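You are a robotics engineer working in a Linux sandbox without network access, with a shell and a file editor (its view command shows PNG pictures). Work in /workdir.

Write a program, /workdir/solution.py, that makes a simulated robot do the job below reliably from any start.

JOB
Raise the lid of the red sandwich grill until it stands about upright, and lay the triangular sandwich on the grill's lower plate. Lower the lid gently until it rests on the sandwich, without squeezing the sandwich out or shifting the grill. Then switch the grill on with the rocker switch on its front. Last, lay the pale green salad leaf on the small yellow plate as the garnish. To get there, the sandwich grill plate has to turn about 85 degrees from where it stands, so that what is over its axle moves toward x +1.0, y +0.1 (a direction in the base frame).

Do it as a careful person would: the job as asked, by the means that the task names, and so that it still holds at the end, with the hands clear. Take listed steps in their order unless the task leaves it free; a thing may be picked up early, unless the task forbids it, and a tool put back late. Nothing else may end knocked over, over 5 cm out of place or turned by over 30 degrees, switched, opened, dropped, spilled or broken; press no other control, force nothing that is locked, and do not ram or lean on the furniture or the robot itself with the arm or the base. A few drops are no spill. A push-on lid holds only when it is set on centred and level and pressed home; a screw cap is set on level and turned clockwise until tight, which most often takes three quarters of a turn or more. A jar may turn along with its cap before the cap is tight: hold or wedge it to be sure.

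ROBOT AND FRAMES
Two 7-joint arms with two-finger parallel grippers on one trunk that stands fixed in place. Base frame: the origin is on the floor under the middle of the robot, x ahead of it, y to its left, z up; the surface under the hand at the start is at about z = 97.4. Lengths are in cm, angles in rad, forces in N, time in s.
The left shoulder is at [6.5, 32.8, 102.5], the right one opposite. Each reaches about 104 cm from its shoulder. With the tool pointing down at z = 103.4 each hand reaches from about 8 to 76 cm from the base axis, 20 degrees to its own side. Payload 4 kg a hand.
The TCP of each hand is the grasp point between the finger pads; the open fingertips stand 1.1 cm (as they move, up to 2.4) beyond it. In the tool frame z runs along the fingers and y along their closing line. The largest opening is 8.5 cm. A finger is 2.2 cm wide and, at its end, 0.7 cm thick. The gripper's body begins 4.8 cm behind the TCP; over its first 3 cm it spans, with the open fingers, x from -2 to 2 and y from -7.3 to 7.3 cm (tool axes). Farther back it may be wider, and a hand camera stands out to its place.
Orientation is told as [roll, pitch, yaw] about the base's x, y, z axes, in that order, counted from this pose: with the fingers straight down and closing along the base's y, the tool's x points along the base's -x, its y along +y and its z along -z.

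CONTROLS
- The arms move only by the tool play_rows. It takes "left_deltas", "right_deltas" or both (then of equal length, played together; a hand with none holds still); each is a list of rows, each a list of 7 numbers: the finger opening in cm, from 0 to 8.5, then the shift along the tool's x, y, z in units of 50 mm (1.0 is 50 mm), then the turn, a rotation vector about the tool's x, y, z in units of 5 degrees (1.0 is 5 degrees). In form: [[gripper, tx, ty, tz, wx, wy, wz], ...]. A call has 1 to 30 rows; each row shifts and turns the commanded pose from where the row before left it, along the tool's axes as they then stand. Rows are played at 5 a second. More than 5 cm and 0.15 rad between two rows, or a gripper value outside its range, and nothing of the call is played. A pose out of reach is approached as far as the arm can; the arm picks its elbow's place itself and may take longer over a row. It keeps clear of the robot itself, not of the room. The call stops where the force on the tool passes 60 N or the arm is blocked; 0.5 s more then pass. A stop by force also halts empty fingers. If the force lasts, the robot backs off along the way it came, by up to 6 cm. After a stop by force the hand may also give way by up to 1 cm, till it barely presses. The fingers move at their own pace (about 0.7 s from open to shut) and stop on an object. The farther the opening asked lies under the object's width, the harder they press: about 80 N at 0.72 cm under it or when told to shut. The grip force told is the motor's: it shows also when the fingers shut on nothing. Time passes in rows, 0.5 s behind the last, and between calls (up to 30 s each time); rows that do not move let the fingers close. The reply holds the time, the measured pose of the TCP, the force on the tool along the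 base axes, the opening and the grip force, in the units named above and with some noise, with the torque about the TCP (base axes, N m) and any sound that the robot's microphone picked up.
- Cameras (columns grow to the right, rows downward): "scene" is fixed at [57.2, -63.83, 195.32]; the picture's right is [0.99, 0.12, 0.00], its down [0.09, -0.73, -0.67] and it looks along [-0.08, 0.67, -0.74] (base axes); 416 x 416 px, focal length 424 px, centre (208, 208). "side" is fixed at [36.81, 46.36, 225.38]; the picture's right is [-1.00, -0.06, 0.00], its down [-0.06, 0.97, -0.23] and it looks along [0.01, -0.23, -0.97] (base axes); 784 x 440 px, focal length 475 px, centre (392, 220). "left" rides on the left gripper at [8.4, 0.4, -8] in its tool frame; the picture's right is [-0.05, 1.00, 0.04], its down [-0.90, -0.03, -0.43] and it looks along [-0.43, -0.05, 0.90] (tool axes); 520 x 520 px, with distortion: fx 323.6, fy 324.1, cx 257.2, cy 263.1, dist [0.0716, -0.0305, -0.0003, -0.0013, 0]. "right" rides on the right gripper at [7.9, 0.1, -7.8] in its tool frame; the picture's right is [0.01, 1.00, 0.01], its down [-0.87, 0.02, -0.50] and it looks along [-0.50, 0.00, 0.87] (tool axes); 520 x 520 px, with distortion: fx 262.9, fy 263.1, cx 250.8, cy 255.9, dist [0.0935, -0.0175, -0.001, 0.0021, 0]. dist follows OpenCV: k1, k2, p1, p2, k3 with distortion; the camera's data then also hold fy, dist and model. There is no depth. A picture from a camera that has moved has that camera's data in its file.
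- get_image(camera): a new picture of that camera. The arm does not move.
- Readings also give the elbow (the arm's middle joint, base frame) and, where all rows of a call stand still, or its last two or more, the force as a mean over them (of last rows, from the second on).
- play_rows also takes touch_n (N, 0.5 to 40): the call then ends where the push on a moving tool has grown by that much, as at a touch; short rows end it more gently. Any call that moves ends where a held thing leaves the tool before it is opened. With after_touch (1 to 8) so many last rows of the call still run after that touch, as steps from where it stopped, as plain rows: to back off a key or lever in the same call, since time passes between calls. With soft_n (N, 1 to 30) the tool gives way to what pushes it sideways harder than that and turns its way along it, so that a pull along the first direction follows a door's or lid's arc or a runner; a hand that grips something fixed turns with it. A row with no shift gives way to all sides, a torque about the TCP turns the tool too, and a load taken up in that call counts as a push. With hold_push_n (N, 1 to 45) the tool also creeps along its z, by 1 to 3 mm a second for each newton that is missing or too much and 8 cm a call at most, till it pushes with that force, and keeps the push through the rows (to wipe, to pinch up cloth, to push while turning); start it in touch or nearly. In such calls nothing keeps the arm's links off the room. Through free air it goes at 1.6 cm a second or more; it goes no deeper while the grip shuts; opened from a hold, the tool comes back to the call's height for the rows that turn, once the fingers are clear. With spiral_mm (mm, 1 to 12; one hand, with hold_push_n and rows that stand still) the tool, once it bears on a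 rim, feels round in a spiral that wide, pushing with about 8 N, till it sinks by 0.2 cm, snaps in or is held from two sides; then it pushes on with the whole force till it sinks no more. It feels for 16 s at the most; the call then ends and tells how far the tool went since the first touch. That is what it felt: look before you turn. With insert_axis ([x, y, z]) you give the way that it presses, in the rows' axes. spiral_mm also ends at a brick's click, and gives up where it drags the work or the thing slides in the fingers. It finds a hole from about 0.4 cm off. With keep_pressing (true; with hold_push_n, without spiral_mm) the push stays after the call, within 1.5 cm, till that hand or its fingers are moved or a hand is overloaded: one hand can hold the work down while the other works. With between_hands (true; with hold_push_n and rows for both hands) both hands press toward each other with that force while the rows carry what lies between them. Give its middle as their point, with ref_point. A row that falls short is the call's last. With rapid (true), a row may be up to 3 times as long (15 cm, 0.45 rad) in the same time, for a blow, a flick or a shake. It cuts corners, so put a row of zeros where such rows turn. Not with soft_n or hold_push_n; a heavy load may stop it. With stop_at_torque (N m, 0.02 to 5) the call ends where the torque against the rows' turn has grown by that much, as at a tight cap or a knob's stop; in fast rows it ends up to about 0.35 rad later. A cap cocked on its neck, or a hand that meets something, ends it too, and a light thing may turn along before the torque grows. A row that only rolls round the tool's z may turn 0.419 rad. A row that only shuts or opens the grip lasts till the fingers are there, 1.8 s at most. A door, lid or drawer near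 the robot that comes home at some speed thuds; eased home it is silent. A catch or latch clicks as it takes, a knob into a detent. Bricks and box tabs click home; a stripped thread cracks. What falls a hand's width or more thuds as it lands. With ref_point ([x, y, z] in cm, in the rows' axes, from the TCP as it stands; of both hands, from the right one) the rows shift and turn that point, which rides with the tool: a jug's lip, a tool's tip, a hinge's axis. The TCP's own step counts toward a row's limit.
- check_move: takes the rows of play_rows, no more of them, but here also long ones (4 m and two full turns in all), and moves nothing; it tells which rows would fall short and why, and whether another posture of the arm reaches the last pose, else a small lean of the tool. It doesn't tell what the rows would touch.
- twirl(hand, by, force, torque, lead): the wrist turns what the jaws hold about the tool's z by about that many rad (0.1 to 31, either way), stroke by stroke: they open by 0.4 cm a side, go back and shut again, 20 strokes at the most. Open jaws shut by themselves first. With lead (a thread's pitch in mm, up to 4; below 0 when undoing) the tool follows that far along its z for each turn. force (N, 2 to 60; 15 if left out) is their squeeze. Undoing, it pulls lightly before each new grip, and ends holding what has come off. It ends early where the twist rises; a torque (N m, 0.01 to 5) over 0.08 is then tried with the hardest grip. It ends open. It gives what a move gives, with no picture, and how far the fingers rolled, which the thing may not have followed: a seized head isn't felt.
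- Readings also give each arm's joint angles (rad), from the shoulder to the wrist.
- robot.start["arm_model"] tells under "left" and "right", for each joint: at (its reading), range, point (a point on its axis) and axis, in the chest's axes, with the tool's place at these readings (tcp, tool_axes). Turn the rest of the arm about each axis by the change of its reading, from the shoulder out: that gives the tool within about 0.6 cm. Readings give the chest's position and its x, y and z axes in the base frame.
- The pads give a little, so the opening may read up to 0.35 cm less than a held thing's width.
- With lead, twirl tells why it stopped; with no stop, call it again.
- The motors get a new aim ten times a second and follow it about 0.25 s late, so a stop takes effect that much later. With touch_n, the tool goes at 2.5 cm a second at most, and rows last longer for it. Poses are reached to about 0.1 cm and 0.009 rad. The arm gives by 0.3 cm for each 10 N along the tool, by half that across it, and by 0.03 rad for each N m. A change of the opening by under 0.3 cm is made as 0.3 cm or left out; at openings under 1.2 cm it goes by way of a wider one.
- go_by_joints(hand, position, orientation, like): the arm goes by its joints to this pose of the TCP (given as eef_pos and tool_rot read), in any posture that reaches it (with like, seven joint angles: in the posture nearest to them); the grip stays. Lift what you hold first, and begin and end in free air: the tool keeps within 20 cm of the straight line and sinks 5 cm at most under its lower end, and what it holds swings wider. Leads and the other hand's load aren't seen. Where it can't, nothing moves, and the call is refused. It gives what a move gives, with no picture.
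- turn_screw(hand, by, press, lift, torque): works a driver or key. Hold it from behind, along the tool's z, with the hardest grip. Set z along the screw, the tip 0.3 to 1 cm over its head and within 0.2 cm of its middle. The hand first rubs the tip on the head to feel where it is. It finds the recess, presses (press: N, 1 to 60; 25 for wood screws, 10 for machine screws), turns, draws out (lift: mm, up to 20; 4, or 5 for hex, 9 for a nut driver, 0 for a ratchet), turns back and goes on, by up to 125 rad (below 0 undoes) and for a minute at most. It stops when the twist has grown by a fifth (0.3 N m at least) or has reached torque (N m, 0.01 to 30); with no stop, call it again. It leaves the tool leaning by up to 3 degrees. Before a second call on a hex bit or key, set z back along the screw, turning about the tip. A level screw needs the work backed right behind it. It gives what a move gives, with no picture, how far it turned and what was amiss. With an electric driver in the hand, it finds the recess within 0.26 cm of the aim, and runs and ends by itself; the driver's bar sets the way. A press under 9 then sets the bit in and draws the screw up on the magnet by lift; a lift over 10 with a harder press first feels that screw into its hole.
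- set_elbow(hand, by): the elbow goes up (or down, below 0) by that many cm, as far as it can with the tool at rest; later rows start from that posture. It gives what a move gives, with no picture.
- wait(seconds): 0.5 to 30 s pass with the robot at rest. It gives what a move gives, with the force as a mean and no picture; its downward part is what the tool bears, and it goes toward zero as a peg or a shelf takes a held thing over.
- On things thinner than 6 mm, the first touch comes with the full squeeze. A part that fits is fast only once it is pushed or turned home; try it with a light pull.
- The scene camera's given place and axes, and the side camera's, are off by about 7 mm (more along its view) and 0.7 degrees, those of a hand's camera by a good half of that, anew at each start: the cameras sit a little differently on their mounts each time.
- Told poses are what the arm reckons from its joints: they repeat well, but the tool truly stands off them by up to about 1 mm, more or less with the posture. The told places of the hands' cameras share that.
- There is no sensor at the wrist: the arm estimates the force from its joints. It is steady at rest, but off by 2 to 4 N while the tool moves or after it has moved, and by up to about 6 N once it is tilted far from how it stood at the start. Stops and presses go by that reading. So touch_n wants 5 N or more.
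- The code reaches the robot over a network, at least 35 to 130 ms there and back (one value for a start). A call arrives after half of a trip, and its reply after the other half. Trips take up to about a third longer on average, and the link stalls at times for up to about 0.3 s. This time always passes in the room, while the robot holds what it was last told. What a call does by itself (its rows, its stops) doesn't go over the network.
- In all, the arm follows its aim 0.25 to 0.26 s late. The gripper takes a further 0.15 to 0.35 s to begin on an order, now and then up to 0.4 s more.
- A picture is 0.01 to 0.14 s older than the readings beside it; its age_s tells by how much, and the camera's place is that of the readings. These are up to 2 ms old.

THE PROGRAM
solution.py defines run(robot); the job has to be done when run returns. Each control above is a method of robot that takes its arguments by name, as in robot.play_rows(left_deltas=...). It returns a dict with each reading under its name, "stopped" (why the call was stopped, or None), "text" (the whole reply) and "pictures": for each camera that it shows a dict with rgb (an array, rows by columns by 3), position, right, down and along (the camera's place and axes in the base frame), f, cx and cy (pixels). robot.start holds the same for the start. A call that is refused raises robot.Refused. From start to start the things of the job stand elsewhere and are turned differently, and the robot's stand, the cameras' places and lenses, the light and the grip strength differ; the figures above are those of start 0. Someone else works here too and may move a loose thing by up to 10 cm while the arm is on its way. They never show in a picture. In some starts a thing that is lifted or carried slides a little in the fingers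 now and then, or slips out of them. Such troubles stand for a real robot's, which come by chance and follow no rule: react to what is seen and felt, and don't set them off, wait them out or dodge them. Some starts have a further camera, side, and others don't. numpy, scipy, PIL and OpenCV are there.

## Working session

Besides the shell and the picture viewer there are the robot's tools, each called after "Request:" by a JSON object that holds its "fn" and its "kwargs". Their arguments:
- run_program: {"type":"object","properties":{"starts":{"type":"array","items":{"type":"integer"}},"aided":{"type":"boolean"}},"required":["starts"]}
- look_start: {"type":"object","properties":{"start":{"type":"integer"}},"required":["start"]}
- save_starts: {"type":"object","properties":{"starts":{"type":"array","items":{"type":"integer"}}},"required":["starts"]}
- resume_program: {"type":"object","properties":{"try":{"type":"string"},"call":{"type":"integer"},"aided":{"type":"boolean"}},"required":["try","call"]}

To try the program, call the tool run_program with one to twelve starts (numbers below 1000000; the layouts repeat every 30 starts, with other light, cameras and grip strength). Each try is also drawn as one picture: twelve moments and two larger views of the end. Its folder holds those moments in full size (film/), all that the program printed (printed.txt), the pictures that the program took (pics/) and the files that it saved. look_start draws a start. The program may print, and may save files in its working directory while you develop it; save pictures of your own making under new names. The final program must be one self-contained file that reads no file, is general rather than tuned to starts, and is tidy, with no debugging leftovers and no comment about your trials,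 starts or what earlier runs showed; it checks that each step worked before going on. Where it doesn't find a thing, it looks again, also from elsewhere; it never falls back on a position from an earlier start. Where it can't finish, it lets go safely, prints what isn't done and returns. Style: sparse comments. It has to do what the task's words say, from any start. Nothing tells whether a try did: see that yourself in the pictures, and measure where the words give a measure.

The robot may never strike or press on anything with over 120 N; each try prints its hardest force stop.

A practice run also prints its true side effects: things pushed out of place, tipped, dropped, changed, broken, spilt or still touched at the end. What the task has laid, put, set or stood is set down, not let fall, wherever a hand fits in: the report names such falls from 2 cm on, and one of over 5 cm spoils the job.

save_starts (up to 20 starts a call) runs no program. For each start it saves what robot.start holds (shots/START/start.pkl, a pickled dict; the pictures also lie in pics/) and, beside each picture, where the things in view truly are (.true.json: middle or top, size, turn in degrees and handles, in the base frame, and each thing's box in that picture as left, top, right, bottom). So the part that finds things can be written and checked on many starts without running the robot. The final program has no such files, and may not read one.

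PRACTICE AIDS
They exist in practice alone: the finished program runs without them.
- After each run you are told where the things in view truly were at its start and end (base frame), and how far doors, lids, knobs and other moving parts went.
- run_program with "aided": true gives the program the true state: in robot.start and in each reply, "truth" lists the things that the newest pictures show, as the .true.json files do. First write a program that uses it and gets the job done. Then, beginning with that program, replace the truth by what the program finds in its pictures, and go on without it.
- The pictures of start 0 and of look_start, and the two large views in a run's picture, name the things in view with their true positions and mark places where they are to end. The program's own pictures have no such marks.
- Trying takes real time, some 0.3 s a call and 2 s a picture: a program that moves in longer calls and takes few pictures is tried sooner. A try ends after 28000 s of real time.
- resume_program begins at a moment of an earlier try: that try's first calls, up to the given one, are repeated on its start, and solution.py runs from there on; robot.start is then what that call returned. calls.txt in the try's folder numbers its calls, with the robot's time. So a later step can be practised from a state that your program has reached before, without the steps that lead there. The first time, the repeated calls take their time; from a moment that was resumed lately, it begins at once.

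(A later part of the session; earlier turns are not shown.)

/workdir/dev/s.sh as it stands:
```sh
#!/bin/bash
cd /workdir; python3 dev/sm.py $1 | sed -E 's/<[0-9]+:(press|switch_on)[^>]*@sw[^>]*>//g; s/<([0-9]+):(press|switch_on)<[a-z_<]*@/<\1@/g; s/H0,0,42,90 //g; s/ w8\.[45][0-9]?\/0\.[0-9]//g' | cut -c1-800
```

Request:
{"fn": "run_program", "kwargs": {"starts": [103,107,109,111,112,113,114,115], "aided": true}}

```text
start 103: the program ran to its end; ended at 228 s after 134 calls; force stops 0; side effects: none; picture: runs/041_start103/film.png
truly, at the start (base frame, cm): sandwich grill plate middle [67.5, 5.8, 103.9], turned to -0.0 degrees (shut 0.0, open 100.0); sandwich middle [45.6, 12.7, 96.7], turned 67.0 degrees; sandwich grill switch middle [55.2, -5.0, 97.2], turned to -7.0 degrees (shut -7.0, open 7.0); endive leaf middle [40.2, -3.1, 95.0], turned -94.0 degrees; used plate middle [43.8, -25.0, 95.3], turned 13.0 degrees; rice cup middle [37.3, -44.7, 98.7], turned -33.0 degrees; rice cooker heat dial middle [54.3, -32.9, 99.7], turned to 210.0 degrees (shut 210.0, open 0.0); toaster oven temperature dial middle [58.6, 39.2, 114.2], turned to 0.0 degrees (shut 0.0, open 270.0); toaster oven timer dial middle [58.6, 39.2, 104.0], turned to 0.0 degrees (shut 0.0, open 270.0); rice cooker lid middle [67.8, -33.5, 116.6], turned -93.0 degrees; rice cooker middle [67.8, -33.5, 104.2], turned -93.0 degrees; popping corn cup middle [49.4, -60.0, 98.7], turned -146.0 degrees; bread roll middle [50.5, 60.8, 96.8]; toaster oven door middle [61.1, 61.9, 109.2], turned to -0.0 degrees (shut 0.0, open 88.0); can cupboard drawer middle [53.2, 23.6, 79.3], slid to 0.0 (shut 0.0, open 42.2)
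truly, at the end (base frame, cm): sandwich grill plate middle [68.3, 5.8, 107.0], turned to 12.5 degrees (shut 0.0, open 100.0); sandwich middle [67.4, 4.7, 102.3]; sandwich grill switch middle [55.2, -5.0, 97.2], turned to 7.0 degrees (shut -7.0, open 7.0); endive leaf middle [44.1, -25.1, 95.8], turned -107.0 degrees; used plate middle [43.8, -25.0, 95.3], turned 14.0 degrees; toaster oven temperature dial middle [58.6, 39.2, 114.2], turned to 0.0 degrees (shut 0.0, open 270.0); rice cooker heat dial middle [54.3, -32.9, 99.7], turned to 210.0 degrees (shut 210.0, open 0.0); rice cup middle [37.3, -44.7, 98.7], turned -33.0 degrees; toaster oven timer dial middle [58.6, 39.2, 104.0], turned to 0.0 degrees (shut 0.0, open 270.0); rice cooker lid middle [67.8, -33.5, 116.6], turned -93.0 degrees; rice cooker middle [67.8, -33.5, 104.2], turned -93.0 degrees; popping corn cup middle [49.4, -60.0, 98.7], turned -146.0 degrees; toaster oven door middle [61.1, 61.9, 109.2], turned to -0.0 degrees (shut 0.0, open 88.0); bread roll middle [50.4, 60.6, 97.1], turned -114.0 degrees
truly, parts that move: sandwich grill plate turns from 0 (shut) to 100 (open) degrees: -0 at the start, -0 to 100 on the way, 12.5 at the end; sandwich grill switch turns from -7 (shut) to 7 (open) degrees: -7 at the start, -7 to 7 on the way, 7 at the end; rice cooker heat dial turns from 210 (shut) to 0 (open) degrees: 210 at the start, 210 to 210 on the way, 210 at the end; toaster oven temperature dial turns from 0 (shut) to 270 (open) degrees: 0 at the start, 0 to 0 on the way, 0 at the end; toaster oven timer dial turns from 0 (shut) to 270 (open) degrees: 0 at the start, 0 to 0 on the way, 0 at the end; toaster oven door turns from 0 (shut) to 88 (open) degrees: -0 at the start, -0 to -0 on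 the way, -0 at the end; can cupboard drawer slides from 0 (shut) to 422 (open) mm: 0 at the start, 0 to 0 on the way, 0 at the end

start 107: the program ran to its end; ended at 269 s after 145 calls; force stops 0; side effects: none; picture: runs/041_start107/film.png
truly, at the start (base frame, cm): sandwich grill plate middle [62.2, 14.6, 96.2], turned to -0.0 degrees (shut 0.0, open 100.0); sandwich middle [36.5, 45.6, 89.5], turned -20.0 degrees; endive leaf middle [44.3, 9.3, 87.9], turned 30.0 degrees; used plate middle [42.4, -15.1, 88.2], turned 84.0 degrees; toaster oven temperature dial middle [49.8, 44.2, 105.8], turned to 0.0 degrees (shut 0.0, open 270.0); toaster oven timer dial middle [49.8, 44.2, 96.3], turned to 0.0 degrees (shut 0.0, open 270.0); rice cup middle [46.9, -39.9, 91.4], turned -61.0 degrees; rice cooker heat dial middle [54.9, -22.8, 92.3], turned to 210.0 degrees (shut 210.0, open 0.0); rice cooker lid middle [67.4, -21.6, 108.0], turned -85.0 degrees; popping corn cup middle [62.1, -45.0, 91.4], turned -45.0 degrees; toaster oven door middle [49.3, 65.4, 101.1], turned to -0.0 degrees (shut 0.0, open 88.0); bread roll middle [32.7, 61.9, 89.6]; rice cooker middle [67.4, -21.6, 96.4], turned -85.0 degrees; sandwich grill middle [64.4, 14.8, 90.5], turned -85.0 degrees; can cupboard drawer middle [46.8, 29.1, 73.4], slid to 0.0 (shut 0.0, open 39.2); popcorn bowl middle [57.7, -63.8, 91.2], turned -101.0 degrees
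truly, at the end (base frame, cm): sandwich grill plate middle [62.9, 14.6, 99.0], turned to 11.9 degrees (shut 0.0, open 100.0); sandwich middle [61.9, 13.2, 94.7]; sandwich grill switch middle [52.2, 3.1, 89.9], turned to 7.0 degrees (shut -7.0, open 7.0); endive leaf middle [42.4, -15.1, 88.6], turned 50.0 degrees; used plate middle [42.5, -15.1, 88.2], turned 84.0 degrees; toaster oven temperature dial middle [49.8, 44.2, 105.8], turned to 0.0 degrees (shut 0.0, open 270.0); toaster oven timer dial middle [49.8, 44.2, 96.3], turned to 0.0 degrees (shut 0.0, open 270.0); rice cup middle [46.9, -39.9, 91.4], turned -61.0 degrees; rice cooker lid middle [67.4, -21.6, 108.0], turned -85.0 degrees; rice cooker heat dial middle [54.9, -22.8, 92.3], turned to 210.0 degrees (shut 210.0, open 0.0); rice cooker middle [67.4, -21.6, 96.4], turned -85.0 degrees; popping corn cup middle [62.1, -45.0, 91.4], turned -45.0 degrees; toaster oven door middle [49.3, 65.4, 101.1], turned to -0.0 degrees (shut 0.0, open 88.0); sandwich grill middle [64.4, 14.8, 90.5], turned -85.0 degrees
truly, parts that move: sandwich grill plate turns from 0 (shut) to 100 (open) degrees: -0 at the start, -0 to 100 on the way, 11.9 at the end; toaster oven temperature dial turns from 0 (shut) to 270 (open) degrees: 0 at the start, 0 to 0 on the way, 0 at the end; toaster oven timer dial turns from 0 (shut) to 270 (open) degrees: 0 at the start, 0 to 0 on the way, 0 at the end; rice cooker heat dial turns from 210 (shut) to 0 (open) degrees: 210 at the start, 210 to 210 on the way, 210 at the end; toaster oven door turns from 0 (shut) to 88 (open) degrees: -0 at the start, -0 to -0 on the way, -0 at the end; can cupboard drawer slides from 0 (shut) to 392 (open) mm: 0 at the start, 0 to 0 on the way,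 0 at the end; sandwich grill switch turns from -7 (shut) to 7 (open) degrees: -7 at the start, -7 to 7 on the way, 7 at the end

start 109: the program ran to its end; ended at 254 s after 146 calls; force stops 0; side effects: none; picture: runs/041_start109/film.png
truly, at the start (base frame, cm): sandwich grill plate middle [65.6, 9.1, 105.9], turned to -0.0 degrees (shut 0.0, open 100.0); sandwich middle [37.4, 38.6, 98.4], turned 2.0 degrees; sandwich grill switch middle [53.5, -2.6, 99.0], turned to -7.0 degrees (shut -7.0, open 7.0); endive leaf middle [44.8, -3.3, 96.8], turned 129.0 degrees; used plate middle [40.2, -27.6, 97.1], turned -164.0 degrees; rice cup middle [37.6, -45.0, 100.5], turned -91.0 degrees; rice cooker heat dial middle [53.8, -31.2, 101.5], turned to 210.0 degrees (shut 210.0, open 0.0); toaster oven temperature dial middle [55.1, 42.9, 116.4], turned to 0.0 degrees (shut 0.0, open 270.0); toaster oven timer dial middle [55.1, 42.9, 105.9], turned to 0.0 degrees (shut 0.0, open 270.0); rice cooker lid middle [67.6, -31.2, 118.8], turned -90.0 degrees; rice cooker middle [67.6, -31.2, 106.1], turned -90.0 degrees; popping corn cup middle [54.3, -60.6, 100.5], turned -43.0 degrees; can cupboard drawer middle [50.2, 26.6, 80.7], slid to 0.0 (shut 0.0, open 43.2); toaster oven door middle [56.7, 66.2, 111.2], turned to -0.0 degrees (shut 0.0, open 88.0); sandwich grill middle [68.0, 9.0, 99.6], turned -90.0 degrees
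truly, at the end (base frame, cm): sandwich grill plate middle [66.5, 9.0, 109.1], turned to 12.6 degrees (shut 0.0, open 100.0); sandwich middle [64.8, 7.5, 104.3]; sandwich grill switch middle [53.5, -2.6, 98.9], turned to 7.0 degrees (shut -7.0, open 7.0); endive leaf middle [40.1, -27.4, 97.6], turned 24.0 degrees; used plate middle [40.2, -27.6, 97.1], turned -164.0 degrees; toaster oven temperature dial middle [55.1, 42.9, 116.4], turned to 0.0 degrees (shut 0.0, open 270.0); rice cooker heat dial middle [53.8, -31.2, 101.5], turned to 210.0 degrees (shut 210.0, open 0.0); rice cup middle [37.6, -45.0, 100.5], turned -91.0 degrees; toaster oven timer dial middle [55.1, 42.9, 105.9], turned to 0.0 degrees (shut 0.0, open 270.0); rice cooker lid middle [67.6, -31.2, 118.8], turned -90.0 degrees; rice cooker middle [67.6, -31.2, 106.1], turned -90.0 degrees; popping corn cup middle [54.3, -60.6, 100.5], turned -43.0 degrees; toaster oven door middle [56.7, 66.2, 111.2], turned to -0.0 degrees (shut 0.0, open 88.0); sandwich grill middle [68.1, 9.0, 99.6], turned -90.0 degrees; can cupboard drawer middle [50.2, 26.6, 80.7], slid to 0.0 (shut 0.0, open 43.2)
truly, parts that move: sandwich grill plate turns from 0 (shut) to 100 (open) degrees: -0 at the start, -0 to 100 on the way, 12.6 at the end; sandwich grill switch turns from -7 (shut) to 7 (open) degrees: -7 at the start, -7 to 7 on the way, 7 at the end; rice cooker heat dial turns from 210 (shut) to 0 (open) degrees: 210 at the start, 210 to 210 on the way, 210 at the end; toaster oven temperature dial turns from 0 (shut) to 270 (open) degrees: 0 at the start, 0 to 0 on the way, 0 at the end; toaster oven timer dial turns from 0 (shut) to 270 (open) degrees: 0 at the start, 0 to 0 on the way, 0 at the end; can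 cupboard drawer slides from 0 (shut) to 432 (open) mm: 0 at the start, 0 to 0 on the way, 0 at the end; toaster oven door turns from 0 (shut) to 88 (open) degrees: -0 at the start, -0 to -0 on the way, -0 at the end

start 111: the program ran to its end; ended at 240 s after 132 calls; force stops 0; side effects: none; picture: runs/041_start111/film.png
truly, at the start (base frame, cm): sandwich grill plate middle [66.4, 5.9, 105.9], turned to -0.0 degrees (shut 0.0, open 100.0); sandwich middle [40.1, 11.9, 98.4], turned 16.0 degrees; sandwich grill switch middle [54.3, -5.7, 99.0], turned to -7.0 degrees (shut -7.0, open 7.0); endive leaf middle [39.8, -2.6, 96.8], turned -140.0 degrees; used plate middle [40.3, -29.5, 97.1], turned 19.0 degrees; toaster oven temperature dial middle [55.9, 39.6, 116.4], turned to 0.0 degrees (shut 0.0, open 270.0); rice cooker heat dial middle [54.6, -34.3, 101.6], turned to 210.0 degrees (shut 210.0, open 0.0); toaster oven timer dial middle [55.9, 39.6, 106.0], turned to 0.0 degrees (shut 0.0, open 270.0); rice cup middle [42.5, -49.3, 100.6], turned -66.0 degrees; popping corn cup middle [47.5, -60.2, 100.6], turned -44.0 degrees; rice cooker lid middle [68.4, -34.4, 118.8], turned -90.0 degrees; rice cooker middle [68.4, -34.4, 106.1], turned -90.0 degrees; toaster oven door middle [57.5, 63.0, 111.2], turned to -0.0 degrees (shut 0.0, open 88.0); can cupboard drawer middle [51.0, 23.4, 80.7], slid to 0.0 (shut 0.0, open 43.2); sandwich grill middle [68.8, 5.9, 99.6], turned -90.0 degrees
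truly, at the end (base frame, cm): sandwich grill plate middle [67.3, 5.9, 109.1], turned to 12.8 degrees (shut 0.0, open 100.0); sandwich middle [66.2, 4.6, 104.3]; sandwich grill switch middle [54.3, -5.7, 99.0], turned to 7.0 degrees (shut -7.0, open 7.0); endive leaf middle [40.2, -29.7, 97.6], turned -153.0 degrees; used plate middle [40.3, -29.5, 97.1], turned 19.0 degrees; toaster oven temperature dial middle [55.9, 39.6, 116.4], turned to 0.0 degrees (shut 0.0, open 270.0); toaster oven timer dial middle [55.9, 39.6, 106.0], turned to 0.0 degrees (shut 0.0, open 270.0); rice cooker heat dial middle [54.6, -34.3, 101.6], turned to 210.0 degrees (shut 210.0, open 0.0); rice cup middle [42.5, -49.3, 100.6], turned -66.0 degrees; rice cooker lid middle [68.4, -34.4, 118.8], turned -90.0 degrees; rice cooker middle [68.4, -34.4, 106.1], turned -90.0 degrees; popping corn cup middle [47.5, -60.2, 100.6], turned -44.0 degrees; toaster oven door middle [57.5, 63.0, 111.2], turned to -0.0 degrees (shut 0.0, open 88.0); can cupboard drawer middle [51.0, 23.4, 80.7], slid to 0.0 (shut 0.0, open 43.2); sandwich grill middle [68.8, 5.9, 99.6], turned -90.0 degrees
truly, parts that move: sandwich grill plate turns from 0 (shut) to 100 (open) degrees: -0 at the start, -0 to 100 on the way, 12.8 at the end; sandwich grill switch turns from -7 (shut) to 7 (open) degrees: -7 at the start, -7 to 7 on the way, 7 at the end; toaster oven temperature dial turns from 0 (shut) to 270 (open) degrees: 0 at the start, 0 to 0 on the way, 0 at the end; rice cooker heat dial turns from 210 (shut) to 0 (open) degrees: 210 at the start, 210 to 210 on the way, 210 at the end; toaster oven timer dial turns from 0 (shut) to 270 (open) degrees: 0 at the start, 0 to 0 on the way, 0 at the end; toaster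 oven door turns from 0 (shut) to 88 (open) degrees: -0 at the start, -0 to -0 on the way, -0 at the end; can cupboard drawer slides from 0 (shut) to 432 (open) mm: 0 at the start, 0 to 0 on the way, 0 at the end

start 112: the program ran to its end; ended at 253 s after 133 calls; force stops 0; side effects: none; picture: runs/041_start112/film.png
truly, at the start (base frame, cm): sandwich grill plate middle [61.3, 14.7, 98.5], turned to -0.0 degrees (shut 0.0, open 100.0); sandwich middle [31.5, 44.5, 91.7], turned 82.0 degrees; endive leaf middle [33.7, 10.2, 90.1], turned -111.0 degrees; used plate middle [37.4, -12.4, 90.4], turned -16.0 degrees; toaster oven temperature dial middle [51.3, 45.6, 108.2], turned to 0.0 degrees (shut 0.0, open 270.0); rice cup middle [36.0, -31.5, 93.6], turned -123.0 degrees; toaster oven timer dial middle [51.3, 45.6, 98.6], turned to 0.0 degrees (shut 0.0, open 270.0); popping corn cup middle [48.1, -40.8, 93.6], turned -79.0 degrees; rice cooker heat dial middle [50.8, -22.4, 94.6], turned to 210.0 degrees (shut 210.0, open 0.0); rice cooker lid middle [63.5, -22.3, 110.4], turned -90.0 degrees; rice cooker middle [63.5, -22.3, 98.7], turned -90.0 degrees; sandwich grill middle [63.6, 14.7, 92.8], turned -90.0 degrees; toaster oven door middle [52.6, 67.1, 103.5], turned to -0.0 degrees (shut 0.0, open 88.0); can cupboard drawer middle [47.0, 30.7, 75.4], slid to 0.0 (shut 0.0, open 39.7); popcorn bowl middle [51.6, -64.3, 93.5], turned -74.0 degrees
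truly, at the end (base frame, cm): sandwich grill plate middle [62.0, 14.7, 101.3], turned to 12.0 degrees (shut 0.0, open 100.0); sandwich middle [60.9, 13.3, 97.0]; sandwich grill switch middle [50.3, 3.9, 92.2], turned to 7.0 degrees (shut -7.0, open 7.0); endive leaf middle [37.5, -12.0, 90.9], turned 21.0 degrees; used plate middle [37.4, -12.4, 90.4], turned -16.0 degrees; toaster oven temperature dial middle [51.3, 45.6, 108.2], turned to 0.0 degrees (shut 0.0, open 270.0); rice cup middle [36.0, -31.5, 93.6], turned -123.0 degrees; rice cooker lid middle [63.5, -22.3, 110.4], turned -90.0 degrees; toaster oven timer dial middle [51.3, 45.6, 98.6], turned to 0.0 degrees (shut 0.0, open 270.0); rice cooker heat dial middle [50.8, -22.4, 94.6], turned to 210.0 degrees (shut 210.0, open 0.0); popping corn cup middle [48.1, -40.8, 93.6], turned -79.0 degrees; rice cooker middle [63.5, -22.3, 98.7], turned -90.0 degrees; sandwich grill middle [63.6, 14.7, 92.8], turned -90.0 degrees; toaster oven door middle [52.6, 67.1, 103.5], turned to -0.0 degrees (shut 0.0, open 88.0)
truly, parts that move: sandwich grill plate turns from 0 (shut) to 100 (open) degrees: -0 at the start, -0 to 100 on the way, 12 at the end; toaster oven temperature dial turns from 0 (shut) to 270 (open) degrees: 0 at the start, 0 to 0 on the way, 0 at the end; toaster oven timer dial turns from 0 (shut) to 270 (open) degrees: 0 at the start, 0 to 0 on the way, 0 at the end; rice cooker heat dial turns from 210 (shut) to 0 (open) degrees: 210 at the start, 210 to 210 on the way, 210 at the end; toaster oven door turns from 0 (shut) to 88 (open) degrees: -0 at the start, -0 to -0 on the way, -0 at the end; can cupboard drawer slides from 0 (shut) to 397 (open) mm: 0 at the start, 0 to 0 on the way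, 0 at the end; sandwich grill switch turns from -7 (shut) to 7 (open) degrees: -7 at the start, -7 to 7 on the way, 7 at the end

start 113: the program ran to its end; ended at 267 s after 136 calls; force stops 0; side effects: none; picture: runs/041_start113/film.png
truly, at the start (base frame, cm): sandwich grill plate middle [69.5, 21.1, 106.6], turned to -0.0 degrees (shut 0.0, open 100.0); sandwich middle [50.6, 45.8, 99.1], turned 76.0 degrees; sandwich grill switch middle [58.6, 8.5, 99.7], turned to -7.0 degrees (shut -7.0, open 7.0); endive leaf middle [45.0, 9.5, 97.4], turned -115.0 degrees; used plate middle [44.4, -13.6, 97.8], turned -48.0 degrees; rice cup middle [47.9, -30.0, 101.3], turned -62.0 degrees; toaster oven temperature dial middle [56.1, 53.6, 117.0], turned to 0.0 degrees (shut 0.0, open 270.0); toaster oven timer dial middle [56.1, 53.6, 106.6], turned to 0.0 degrees (shut 0.0, open 270.0); rice cooker heat dial middle [61.5, -19.8, 102.2], turned to 210.0 degrees (shut 210.0, open 0.0); can cupboard drawer middle [52.7, 37.0, 81.5], slid to 0.0 (shut 0.0, open 42.9); popping corn cup middle [69.2, -45.8, 101.3], turned -68.0 degrees; sandwich grill middle [71.9, 21.3, 100.3], turned -85.0 degrees; rice cooker lid middle [75.1, -18.6, 119.4], turned -85.0 degrees; rice cooker middle [75.1, -18.6, 106.8], turned -85.0 degrees
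truly, at the end (base frame, cm): sandwich grill plate middle [70.4, 21.2, 109.8], turned to 12.8 degrees (shut 0.0, open 100.0); sandwich middle [69.8, 20.1, 104.9]; sandwich grill switch middle [58.6, 8.5, 99.7], turned to 7.0 degrees (shut -7.0, open 7.0); endive leaf middle [44.1, -13.0, 98.3], turned -133.0 degrees; used plate middle [44.4, -13.7, 97.8], turned -49.0 degrees; rice cup middle [47.9, -30.0, 101.3], turned -62.0 degrees; toaster oven temperature dial middle [56.1, 53.6, 117.0], turned to 0.0 degrees (shut 0.0, open 270.0); rice cooker heat dial middle [61.5, -19.8, 102.2], turned to 210.0 degrees (shut 210.0, open 0.0); toaster oven timer dial middle [56.1, 53.6, 106.6], turned to 0.0 degrees (shut 0.0, open 270.0); rice cooker lid middle [75.1, -18.6, 119.4], turned -85.0 degrees; sandwich grill middle [71.9, 21.3, 100.3], turned -85.0 degrees; popping corn cup middle [69.2, -45.8, 101.3], turned -68.0 degrees; rice cooker middle [75.1, -18.6, 106.8], turned -85.0 degrees; can cupboard drawer middle [52.7, 37.0, 81.5], slid to 0.0 (shut 0.0, open 42.9)
truly, parts that move: sandwich grill plate turns from 0 (shut) to 100 (open) degrees: -0 at the start, -0 to 100 on the way, 12.8 at the end; sandwich grill switch turns from -7 (shut) to 7 (open) degrees: -7 at the start, -7 to 7 on the way, 7 at the end; toaster oven temperature dial turns from 0 (shut) to 270 (open) degrees: 0 at the start, 0 to 0 on the way, 0 at the end; toaster oven timer dial turns from 0 (shut) to 270 (open) degrees: 0 at the start, 0 to 0 on the way, 0 at the end; rice cooker heat dial turns from 210 (shut) to 0 (open) degrees: 210 at the start, 210 to 210 on the way, 210 at the end; can cupboard drawer slides from 0 (shut) to 429 (open) mm: 0 at the start, 0 to 0 on the way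, 0 at the end; toaster oven door turns from 0 (shut) to 88 (open) degrees: -0 at the start, -0 to -0 on the way, -0 at the end

start 114: the program ran to its end; ended at 316 s after 161 calls; force stops 0; side effects: none; picture: runs/041_start114/film.png
truly, at the start (base frame, cm): sandwich grill plate middle [63.0, 3.9, 104.5], turned to -0.0 degrees (shut 0.0, open 100.0); sandwich middle [42.8, 29.2, 97.2], turned 86.0 degrees; sandwich grill switch middle [50.1, -6.0, 97.8], turned to -7.0 degrees (shut -7.0, open 7.0); endive leaf middle [46.1, -1.5, 95.6], turned -171.0 degrees; used plate middle [34.9, -26.9, 95.9], turned -85.0 degrees; rice cooker heat dial middle [47.3, -33.6, 100.3], turned to 210.0 degrees (shut 210.0, open 0.0); rice cup middle [37.8, -44.5, 99.3], turned -110.0 degrees; toaster oven temperature dial middle [56.5, 37.7, 114.7], turned to 0.0 degrees (shut 0.0, open 270.0); toaster oven timer dial middle [56.5, 37.7, 104.5], turned to 0.0 degrees (shut 0.0, open 270.0); rice cooker lid middle [60.6, -35.1, 117.0], turned -97.0 degrees; rice cooker middle [60.6, -35.1, 104.7], turned -97.0 degrees; popping corn cup middle [40.4, -59.2, 99.3], turned -133.0 degrees; toaster oven door middle [60.6, 60.0, 109.7], turned to -0.0 degrees (shut 0.0, open 88.0); can cupboard drawer middle [50.0, 22.5, 80.0], slid to 0.0 (shut 0.0, open 42.0); bread roll middle [49.0, 68.0, 97.3]; sandwich grill middle [65.4, 3.7, 98.4], turned -97.0 degrees
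truly, at the end (base frame, cm): sandwich grill plate middle [64.0, 3.8, 107.5], turned to 12.5 degrees (shut 0.0, open 100.0); sandwich middle [63.2, 5.0, 102.9]; sandwich grill switch middle [50.2, -6.0, 97.7], turned to 7.0 degrees (shut -7.0, open 7.0); endive leaf middle [34.5, -26.4, 96.4], turned -164.0 degrees; used plate middle [34.8, -26.9, 95.9], turned -85.0 degrees; toaster oven temperature dial middle [56.5, 37.7, 114.7], turned to 0.0 degrees (shut 0.0, open 270.0); rice cooker heat dial middle [47.3, -33.6, 100.3], turned to 210.0 degrees (shut 210.0, open 0.0); rice cooker lid middle [60.6, -35.1, 117.0], turned -97.0 degrees; toaster oven timer dial middle [56.5, 37.7, 104.5], turned to 0.0 degrees (shut 0.0, open 270.0); rice cup middle [37.8, -44.5, 99.3], turned -110.0 degrees; rice cooker middle [60.6, -35.1, 104.7], turned -97.0 degrees; popping corn cup middle [40.4, -59.2, 99.3], turned -133.0 degrees; toaster oven door middle [60.6, 60.0, 109.7], turned to -0.0 degrees (shut 0.0, open 88.0); can cupboard drawer middle [50.0, 22.5, 80.0], slid to 0.0 (shut 0.0, open 42.0); sandwich grill middle [65.5, 3.6, 98.4], turned -96.0 degrees
truly, parts that move: sandwich grill plate turns from 0 (shut) to 100 (open) degrees: -0 at the start, -0 to 100 on the way, 12.5 at the end; sandwich grill switch turns from -7 (shut) to 7 (open) degrees: -7 at the start, -7 to 7 on the way, 7 at the end; rice cooker heat dial turns from 210 (shut) to 0 (open) degrees: 210 at the start, 210 to 210 on the way, 210 at the end; toaster oven temperature dial turns from 0 (shut) to 270 (open) degrees: 0 at the start, 0 to 0 on the way, 0 at the end; toaster oven timer dial turns from 0 (shut) to 270 (open) degrees: 0 at the start, 0 to 0 on the way, 0 at the end; toaster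 oven door turns from 0 (shut) to 88 (open) degrees: -0 at the start, -0 to -0 on the way, -0 at the end; can cupboard drawer slides from 0 (shut) to 420 (open) mm: 0 at the start, 0 to 0 on the way, 0 at the end

start 115: the program ran to its end; ended at 238 s after 133 calls; force stops 0; side effects: none; picture: runs/041_start115/film.png
truly, at the start (base frame, cm): sandwich grill plate middle [71.3, 14.8, 106.8], turned to -0.0 degrees (shut 0.0, open 100.0); sandwich middle [42.1, 44.9, 99.3], turned 157.0 degrees; sandwich grill switch middle [59.9, 2.3, 99.8], turned to -7.0 degrees (shut -7.0, open 7.0); endive leaf middle [38.6, 19.4, 97.6], turned -117.0 degrees; used plate middle [51.5, -22.6, 97.9], turned -175.0 degrees; rice cup middle [51.1, -41.2, 101.4], turned -51.0 degrees; toaster oven temperature dial middle [58.6, 48.1, 117.4], turned to 0.0 degrees (shut 0.0, open 270.0); toaster oven timer dial middle [58.6, 48.1, 106.8], turned to 0.0 degrees (shut 0.0, open 270.0); rice cooker heat dial middle [62.0, -26.4, 102.4], turned to 210.0 degrees (shut 210.0, open 0.0); popping corn cup middle [66.2, -49.0, 101.4], turned -94.0 degrees; can cupboard drawer middle [54.7, 31.4, 81.4], slid to 0.0 (shut 0.0, open 43.5); rice cooker lid middle [75.9, -25.6, 119.8], turned -87.0 degrees; rice cooker middle [75.9, -25.6, 107.0], turned -87.0 degrees; sandwich grill middle [73.8, 14.9, 100.4], turned -87.0 degrees; toaster oven door middle [58.8, 71.6, 112.2], turned to -0.0 degrees (shut 0.0, open 88.0)
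truly, at the end (base frame, cm): sandwich grill plate middle [72.2, 14.8, 110.0], turned to 12.7 degrees (shut 0.0, open 100.0); sandwich middle [71.3, 15.9, 105.1]; sandwich grill switch middle [59.9, 2.3, 99.8], turned to 7.0 degrees (shut -7.0, open 7.0); endive leaf middle [51.6, -22.8, 98.4], turned -148.0 degrees; used plate middle [51.5, -22.6, 97.9], turned -175.0 degrees; rice cup middle [51.1, -41.2, 101.4], turned -51.0 degrees; toaster oven temperature dial middle [58.6, 48.1, 117.4], turned to 0.0 degrees (shut 0.0, open 270.0); rice cooker heat dial middle [62.0, -26.4, 102.4], turned to 210.0 degrees (shut 210.0, open 0.0); toaster oven timer dial middle [58.6, 48.1, 106.8], turned to 0.0 degrees (shut 0.0, open 270.0); rice cooker lid middle [75.9, -25.6, 119.8], turned -87.0 degrees; popping corn cup middle [66.2, -49.0, 101.4], turned -94.0 degrees; rice cooker middle [75.9, -25.6, 107.0], turned -87.0 degrees; can cupboard drawer middle [54.7, 31.4, 81.4], slid to 0.0 (shut 0.0, open 43.5); sandwich grill middle [73.8, 14.9, 100.4], turned -87.0 degrees
truly, parts that move: sandwich grill plate turns from 0 (shut) to 100 (open) degrees: -0 at the start, -0 to 100 on the way, 12.7 at the end; sandwich grill switch turns from -7 (shut) to 7 (open) degrees: -7 at the start, -7 to 7 on the way, 7 at the end; toaster oven temperature dial turns from 0 (shut) to 270 (open) degrees: 0 at the start, 0 to 0 on the way, 0 at the end; toaster oven timer dial turns from 0 (shut) to 270 (open) degrees: 0 at the start, 0 to 0 on the way, 0 at the end; rice cooker heat dial turns from 210 (shut) to 0 (open) degrees: 210 at the start, 210 to 210 on the way, 210 at the end; can cupboard drawer slides from 0 (shut) to 435 (open) mm: 0 at the start, 0 to 0 on the way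, 0 at the end; toaster oven door turns from 0 (shut) to 88 (open) degrees: -0 at the start, -0 to -0 on the way, -0 at the end
```

```bash
cd /workdir; sed -i "s/| cut -c1-800/| sed -E 's\/g\\\\[[^]]*\\\\] yaw\\\\S+ k\\\\S+\/\/; s\/<[0-9]+:[a-z_<]*@grocery[^>]*>\/\/g' | cut -c1-800/" dev/s.sh; dev/s.sh 041; grep -h -m1 "fit survey" runs/041_*/dbg.txt | sed -E 's/ +/ /g; s/.* ([0-9.]+) ?\] k/\1 k/'
```

```text
041_start103  m0.98 top97 bar0.7[0.7,1.4] sa:t20h67w247 w6.44/4.5 J top66 bar0.4[-0.4,1.0] L51 pr:t45h57w170 PT10 L230 le:t20h-4w176 
    F ['11@185:press<swit', '9@59:swing<rais', '8@184:press<swit'] qmax [2.3 0.9 2.5 2.1 2.  1.7 2. ] q6min 0.3
041_start107 no-sa  m0.99 H0,0,35,90    top97  bar0.6[0.1,0.8] sa:t20h-20w160 w6.03/3.7 H0,0,35,90   top66 bar0.8[-0.3,1.1]  L60 pr:t50h75w178 PT2 L255 J le:t30h-59w301 no-le DRAW le:t20h-25w335 
    F ['9@121:swing<let_', '8@118:swing<let_', '7@120:swing<let_'] qmax [2.5 0.9 2.8 2.3 2.3 1.6 2.4] q6min 0.4
041_start109  m0.99 top97 bar0.8[0.8,1.3] J sa:t10h2w182 w6.68/4.4 top66 bar0.6[-0.4,1.1] L51 pr:t45h60w172 PT4 L233 le:t30h39w219 DRAW le:t30h40w220 
    F ['8@47:swing<rais', '8@125:swing<let_', '8@45:swing<rais'] qmax [2.3 0.7 2.5 2.1 1.8 1.6 2.2] q6min 0.1
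041_start111  m0.98 top97 bar0.7[-0.2,1.0] sa:t20h16w196 w6.86/2.9 J top66 bar0.7[-0.7,1.4] L48 pr:t45h55w171 PT5 L206 le:t10h-50w310 
   !216 r grip<pinch_leaf<pick<garni SHORT stopped in row 3 (right hand): the held thing left the tool @lf[40.4,-2.3,97.1](-136.0
    
    F ['11@49:swing<rais', '9@48:swing<rais', '8@135:grip<let_d'] qmax [2.3 0.9 2.8 2.1 1.8 1.7 2. ] q6min 0.2
041_start112 no-sa  m0.99 H0,0,28,90 top97 bar0.6[-0.3,1.1] sa:t20h82w262 w6.0/4.1 J H0,0,28,90 top66 bar0.7[-0.5,1.4] L56 pr:t45h75w176 PT4 L238 J le:t10h111w291 
    F ['14@138:let_down<l', '12@50:swing<rais', '12@49:swing<rais'] qmax [2.4 0.7 2.8 2.3 2.4 1.6 2. ] q6min 0.4
041_start113  m0.98 top97 bar0.7[0.4,1.1] sa:t20h76w76 sa:t20h85w265 w6.6/4.8 J top66 bar0.6[-0.4,0.9] L48 pr:t45h65w177 PT5 L198 J le:t10h-25w335 
    F ['9@143:swing<let_', '7@141:swing<let_', '7@47:swing<rais'] qmax [2.2 0.8 2.5 2.  2.  1.6 2.1] q6min 0.2
041_start114 no-sa no-le  m0.99 <49:swing<raise_lid<_r@lf[48.4,-0.4,95.6](-170.0,0)> <57:swing<raise_lid<_r@lf[48.4,-0.2,95.6](-170.0,0)> <62:swing<raise_lid<_r@lf[48.5,0.0,95.6](-170.0,0)> top97 bar0.7[0.7,2.0] J sa:t20h-94w86 w6.72/2.8 top66 <143:let_down<lower_lid@lf[48.6,0.2,95.6](-171.0,0)> bar0.4[-0.1,1.1] L139 pr:t45h58w167 no-le 
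   !186 r travel<draw_out_leaf<switc SHORT right hand out of reach, approached as far as the arm can: row 27 (row 27: the arm would meet the robot's body; short by 0.3 cm an
    
   !188 r travel<unwind<draw_out_lea SHORT right hand out of reach, approached as far as the arm can: row 1 (row 1: the arm would meet the robot's body; short by 2.8 cm and 
    J DRAW pr:t45h58w167 PT5 L218 le:t30h-88w272 DRAW le:t20h-77w283 J 
    F ['11@63:swing<rais', '10@62:swing<rais', '9@51:swing<rais'] qmax [2.2 2.  2.5 2.2 1.6 1.8 3.1] q6min -0.1
041_start115 no-sa  m0.99 top97 bar0.9[0.9,1.8] sa:t20h-24w156 w6.92/3.5 top66 bar0.6[-0.2,1.1] L26 pr:t45h58w175 PT2 L189 J le:t20h-27w153 
   !211 r grip<pinch_leaf<pick<garni SHORT stopped in row 3 (right hand): the held thing left the tool @lf[38.7,19.6,97.8](-117.0
    
    F ['9@61:swing<rais', '9@116:swing<let_', '8@114:swing<let_'] qmax [2.4 0.8 2.5 2.  1.8 1.7 1.9] q6min 0.5
12.7 k0.970 m0.94 v0.31 [-0.46 0.3 0.43 -0.17 -0.3 -0.11]
12.3 k0.900 m0.92 v0.33 [ 0.4 -0.19 1.49 0.06 0.26 0.15]
12.87 k0.992 m0.94 v0.34 [-0.05 -0.09 0.03 0.1 -0.01 0.17]
13.12 k0.990 m0.92 v0.33 [-0.26 -0.06 0.31 -0.02 -0.06 -0.2 ]
12.16 k0.908 m0.95 v0.32 [ 0.17 -0.07 0.81 -0.11 0.18 -0.1 ]
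12.91 k0.988 m0.96 v0.31 [ 0.16 0.46 -0.08 -0.33 0.1 0.03]
12.25 k0.971 m0.89 v0.34 [ 0.14 0.2 -0.51 -0.22 0.28 -0.28]
12.66 k1.000 m0.94 v0.36 [0.11 0.04 0.12 0.04 0.24 0.05]
```

```bash
cd /workdir; cat dev/mk.sh; wc -l src/*.py; cat src/a_base.py src/b_view.py
```

```text
#!/bin/bash
cd /workdir; cat src/[a-z]_*.py > solution.py; [ "$1" = d ] && cat dev/debug.py >> solution.py; python3 -c "import solution" && wc -l solution.py
   84 src/a_base.py
  178 src/b_view.py
  168 src/c_things.py
   71 src/d_room.py
  124 src/e_arm.py
  712 src/f_job.py
 1337 total
"""Toast a sandwich in the red grill and lay the salad leaf on the yellow plate.

Lengths are in cm, angles in degrees. Things are found by fitting their outlines
in the hand cameras' pictures, and are looked at again right before each use.
"""
import collections
import itertools

import cv2
import numpy as np
from scipy.optimize import least_squares, minimize
from scipy.spatial import ConvexHull
from scipy.spatial.distance import cdist
from scipy.spatial.transform import Rotation as Rot

UP = np.array([0.0, 0.0, 1.0])
DOWN = np.diag([-1.0, 1.0, -1.0])
OPEN = 8.5
PAD_MIDDLE = 0.5


class Failed(Exception):
    """A step of the job did not work."""


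# ---------------------------------------------------------------- geometry

def rx(a):
    return Rot.from_euler('x', a, degrees=True).as_matrix()


def ry(a):
    return Rot.from_euler('y', a, degrees=True).as_matrix()


def rz(a):
    return Rot.from_euler('z', a, degrees=True).as_matrix()


def norm(v):
    return float(np.linalg.norm(v))


def wrap(a):
    return (a + 180) % 360 - 180


def bearing(v):
    return float(np.degrees(np.arctan2(v[1], v[0])))


def between(a, b):
    """The shortest rotation that takes direction a to direction b."""
    c = np.cross(a, b)
    return Rot.from_rotvec(c / max(norm(c), 1e-9) * np.arctan2(norm(c), np.dot(a, b))).as_matrix()


def aim(heading, tilt, spin):
    """Tool axes with the fingers tilted from straight down toward a heading; spin 180 has the camera on top."""
    return rz(heading) @ ry(-tilt) @ rz(spin) @ DOWN


def box(lo, hi):
    return np.array(list(itertools.product(*zip(lo, hi))), float)


def ring(n):
    a = np.arange(n) * 2 * np.pi / n
    return np.c_[np.cos(a), np.sin(a), np.zeros(n)]


BALL = np.vstack([ring(16) * np.cos(e) + UP * np.sin(e) for e in np.radians(np.arange(-67.5, 68, 22.5))] + [UP, -UP])


def swept(centres, radius):
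    return (np.array(centres, float)[:, None] + BALL * radius).reshape(-1, 3)


def rounded_box(lo, hi, radius):
    corners = box(np.add(lo, radius), np.subtract(hi, radius))
    sides = box([-1] * 3, [1] * 3)
    return np.vstack([c + BALL[(BALL * s > -1e-6).all(1)] * radius for c, s in zip(corners, sides)])


# ---------------------------------------------------------------- pictures

MOUNT_SIGMA = np.array([0.25, 0.25, 0.5, 0.004, 0.004, 0.004])


def tip_reach(opening):
    """How far the fingertips stand beyond the TCP."""
    return float(np.interp(opening, [0, 2, 4, 5.5, 7, 8.5], [2.4, 2.36, 2.18, 1.93, 1.58, 1.1]))


def gripper_parts(opening):
    half, tip = opening / 2, tip_reach(opening)
    parts = [np.vstack([box([-2, -3, -8], [2, 3, -6.3]), box([-3.8, -3, -9], [3.8, 3, -7.5])])]
    for side in ([1, 1, 1], [1, -1, 1]):
        pad = box([-1.1, half, tip - 3.8], [1.1, half + 0.9, tip])
        joint = box([-1.9, half + 0.4, tip - 5.4], [1.9, half + 2.9, tip - 3.7])
        root = box([-2, 1, -9], [2, 7.3, -6.5])
        parts += [np.vstack([pad, box([-0.8, half, tip - 4], [0.8, half + 2, tip - 3])]) * side,
                  np.vstack([joint, root]) * side]
    return parts


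class View:
    """A hand camera's picture. `mount` is that camera's shared, estimated offset from its given place."""

    def __init__(self, picture, p, R, opening, mount):
        self.rgb = np.asarray(picture['rgb'], np.float32)
        self.focal = np.array([picture['f'], picture.get('fy', picture['f'])], float)
        self.centre = np.array([picture['cx'], picture['cy']], float) - 0.5
        self.dist = np.array(picture.get('dist', np.zeros(5)), float)
        self.place = np.array(picture['position'], float)
        self.axes = np.array([picture['right'], picture['down'], picture['along']], float).T
        self.mount = mount
        self.gripper = [p + part @ R.T for part in gripper_parts(opening)]

    def free(self):
        mask = ~self.cover(self.gripper, 12 if self.mount.any() else 24)
        mask[:3] = mask[-3:] = mask[:, :3] = mask[:, -3:] = False
        return mask

    def frame(self, mount=None):
        mount = self.mount if mount is None else mount
        return self.place + self.axes @ mount[:3], self.axes @ Rot.from_rotvec(mount[3:]).as_matrix()

    def flat(self, points, mount=None):
        eye, axes = self.frame(mount)
        q = (np.atleast_2d(points) - eye) @ axes
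        return q[:, :2] / np.maximum(q[:, 2:], 0.5)

    def pixels(self, points, mount=None):
        x, y = self.flat(points, mount).T
        k1, k2, p1, p2, k3 = self.dist
        r = x * x + y * y
        fade = np.minimum(1, 2.2 / np.maximum(r, 1e-9))
        gain = np.polyval([k3, k2, k1, 1], r * fade)
        u = x * gain + fade * (2 * p1 * x * y + p2 * (r + 2 * x * x))
        v = y * gain + fade * (2 * p2 * x * y + p1 * (r + 2 * y * y))
        return np.c_[u, v] * self.focal + self.centre

    def rays(self, uv):
        flat = cv2.undistortPoints(((np.atleast_2d(uv) - self.centre) / self.focal)[:, None], np.eye(3), self.dist)
        d = np.c_[flat[:, 0], np.ones(len(flat))] @ self.frame()[1].T
        return d / np.linalg.norm(d, axis=1, keepdims=True)

    def cover(self, parts, grow=0):
        """The pixels that these convex point sets cover."""
        mask = np.zeros(self.rgb.shape[:2], np.uint8)
        for part in parts:
            i, j, w = self.outline(part, 25)
            uv = self.pixels(part[i] + (part[j] - part[i]) * w)
            cv2.fillPoly(mask, [np.round(uv).astype(np.int32)], 1)
        if grow:
            mask = cv2.dilate(mask, disc(grow))
        return mask > 0

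    def outline(self, part, spacing):
        """Samples along a convex point set's silhouette, each as two indices and a weight."""
        flat = self.flat(part) * self.focal
        i = cv2.convexHull(flat.astype(np.float32), returnPoints=False)[:, 0]
        j = np.roll(i, -1)
        counts = np.clip(np.ceil(np.linalg.norm(flat[j] - flat[i], axis=1) / spacing), 1, 60).astype(int)
        w = np.concatenate([np.arange(n) / n for n in counts])
        return np.repeat(i, counts), np.repeat(j, counts), w[:, None]

    def redness(self):
        r, g, b = np.moveaxis(self.rgb, 2, 0)
        return np.maximum(r - 1.25 * np.maximum(g, b), 0)

    def brightness(self):
        return 110 * np.log1p(self.rgb[..., :2].max(2) / 50)

    def paleness(self):
        return np.maximum(self.rgb @ np.float32([-0.72, 1, 0.5]), 0)

    def yellowness(self):
        return np.maximum(self.rgb[..., :2].min(2) - self.rgb[..., 2], 0)


def disc(radius):
    return cv2.getStructuringElement(cv2.MORPH_ELLIPSE, (2 * radius + 1,) * 2)


def sample(image, uv):
    uv = np.asarray(uv, np.float32)
    grid = uv if uv.ndim == 3 else uv[:, None]
    values = cv2.remap(np.asarray(image, np.float32), grid[..., 0], grid[..., 1], cv2.INTER_LINEAR)
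    return values if uv.ndim == 3 else values[:, 0]


def silhouette_edges(view, image, part, hidden, reach):
    """Where the image falls off, going outward across the part's expected silhouette."""
    i, j, w = view.outline(part, 1)
    uv = view.pixels(part[i] + (part[j] - part[i]) * w)
    run = np.cumsum(np.linalg.norm(uv - np.roll(uv, 1, 0), axis=1))
    tangent = np.roll(uv, -2, 0) - np.roll(uv, 2, 0)
    pick = np.unique((run // 5).astype(int), return_index=True)[1]
    i, j, w, uv, tangent = i[pick], j[pick], w[pick], uv[pick], tangent[pick]
    normal = tangent[:, ::-1] * [1, -1] / np.maximum(np.linalg.norm(tangent, axis=1, keepdims=True), 1e-9)
    normal *= np.sign(np.sum(normal * (uv - uv.mean(0))))
    steps = np.arange(-reach - 3, reach + 4)
    line = uv[:, None] + normal[:, None] * steps[:, None]
    seen = sample(~hidden, line) > 0.99
    profile = cv2.GaussianBlur(sample(image, line), (5, 1), 0.9)
    inner, outer = profile[:, :-4], profile[:, 4:]
    fall = (profile[:, 1:-3] - profile[:, 3:-1]) * (seen[:, :-4] & seen[:, 4:])
    merit = fall * np.clip(1 - outer / np.maximum(inner, 1), 0, 1) * (1 - 0.4 * (steps[2:-2] / (reach + 1)) ** 2)
    at = merit[:, 1:-1].argmax(1) + 1
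    n = np.arange(len(at))
    a, b, c = fall[n, at - 1], fall[n, at], fall[n, at + 1]
    shift = steps[at + 2] + np.clip(0.5 * (c - a) / np.maximum(2 * b - a - c, 1e-6), -1, 1)
    visible = seen[:, reach + 1] & seen[:, reach + 5]
    good = visible & (b > 9) & (outer[n, at] < 0.75 * inner[n, at])
    return (i[good], j[good], w[good], (uv + normal * shift[:, None])[good], normal[good]), visible


def fit_outline(views, feature, shape, guess, sigma, reaches=(16, 8, 4), calibrate=False):
    """Fits shape(x) -> (convex parts, things in front) to the views.

    Returns x, the share of the visible outline that matches, and the share that is visible.
    With `calibrate`, the views' shared camera mount is estimated along with it.
    """
    guess, sigma = np.array(guess, float), np.array(sigma, float)
    images = [feature(v) for v in views]
    n, first_mount = len(guess), views[0].mount.copy()
    z = np.r_[np.zeros(n), first_mount / MOUNT_SIGMA] if calibrate else np.zeros(n)

    def errors(z, edges):
        parts = shape(guess + sigma * z[:n])[0]
        mount = z[n:] * MOUNT_SIGMA if calibrate else None
        return np.concatenate([
            np.sum((view.pixels(parts[m][i] * (1 - w) + parts[m][j] * w, mount) - uv) * normal, axis=1)
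            for view, m, (i, j, w, uv, normal) in edges])

    def cost(z, edges, width):
        e = errors(z, edges)
        return np.r_[0.5 * np.sign(e) * width * np.sqrt(np.log1p((e / width) ** 2)), z]

    for reach in reaches:
        parts, screens = shape(guess + sigma * z[:n])
        edges, visible = [], []
        for view, image in zip(views, images):
            screened = view.cover(screens, 2 + reach // 2) | ~view.free()
            for m, part in enumerate(parts):
                found, seen = silhouette_edges(view, image, part, screened | view.cover(parts[:m] + parts[m + 1:], 1), reach)
                edges.append((view, m, found))
                visible.extend(seen)
        if sum(len(e[2][0]) for e in edges) < 12:
            views[0].mount[:] = first_mount
            return guess, 0.0, 0.0
        z = least_squares(cost, z, args=(edges, reach / 4), max_nfev=12).x
        if calibrate:
            views[0].mount[:] = z[n:] * MOUNT_SIGMA
    match = np.sum(1 / (1 + (errors(z, edges) / 2.5) ** 4)) / max(sum(visible), 1)
    if match < 0.6:
        views[0].mount[:] = first_mount
    return guess + sigma * z[:n], float(match), float(np.mean(visible))
```

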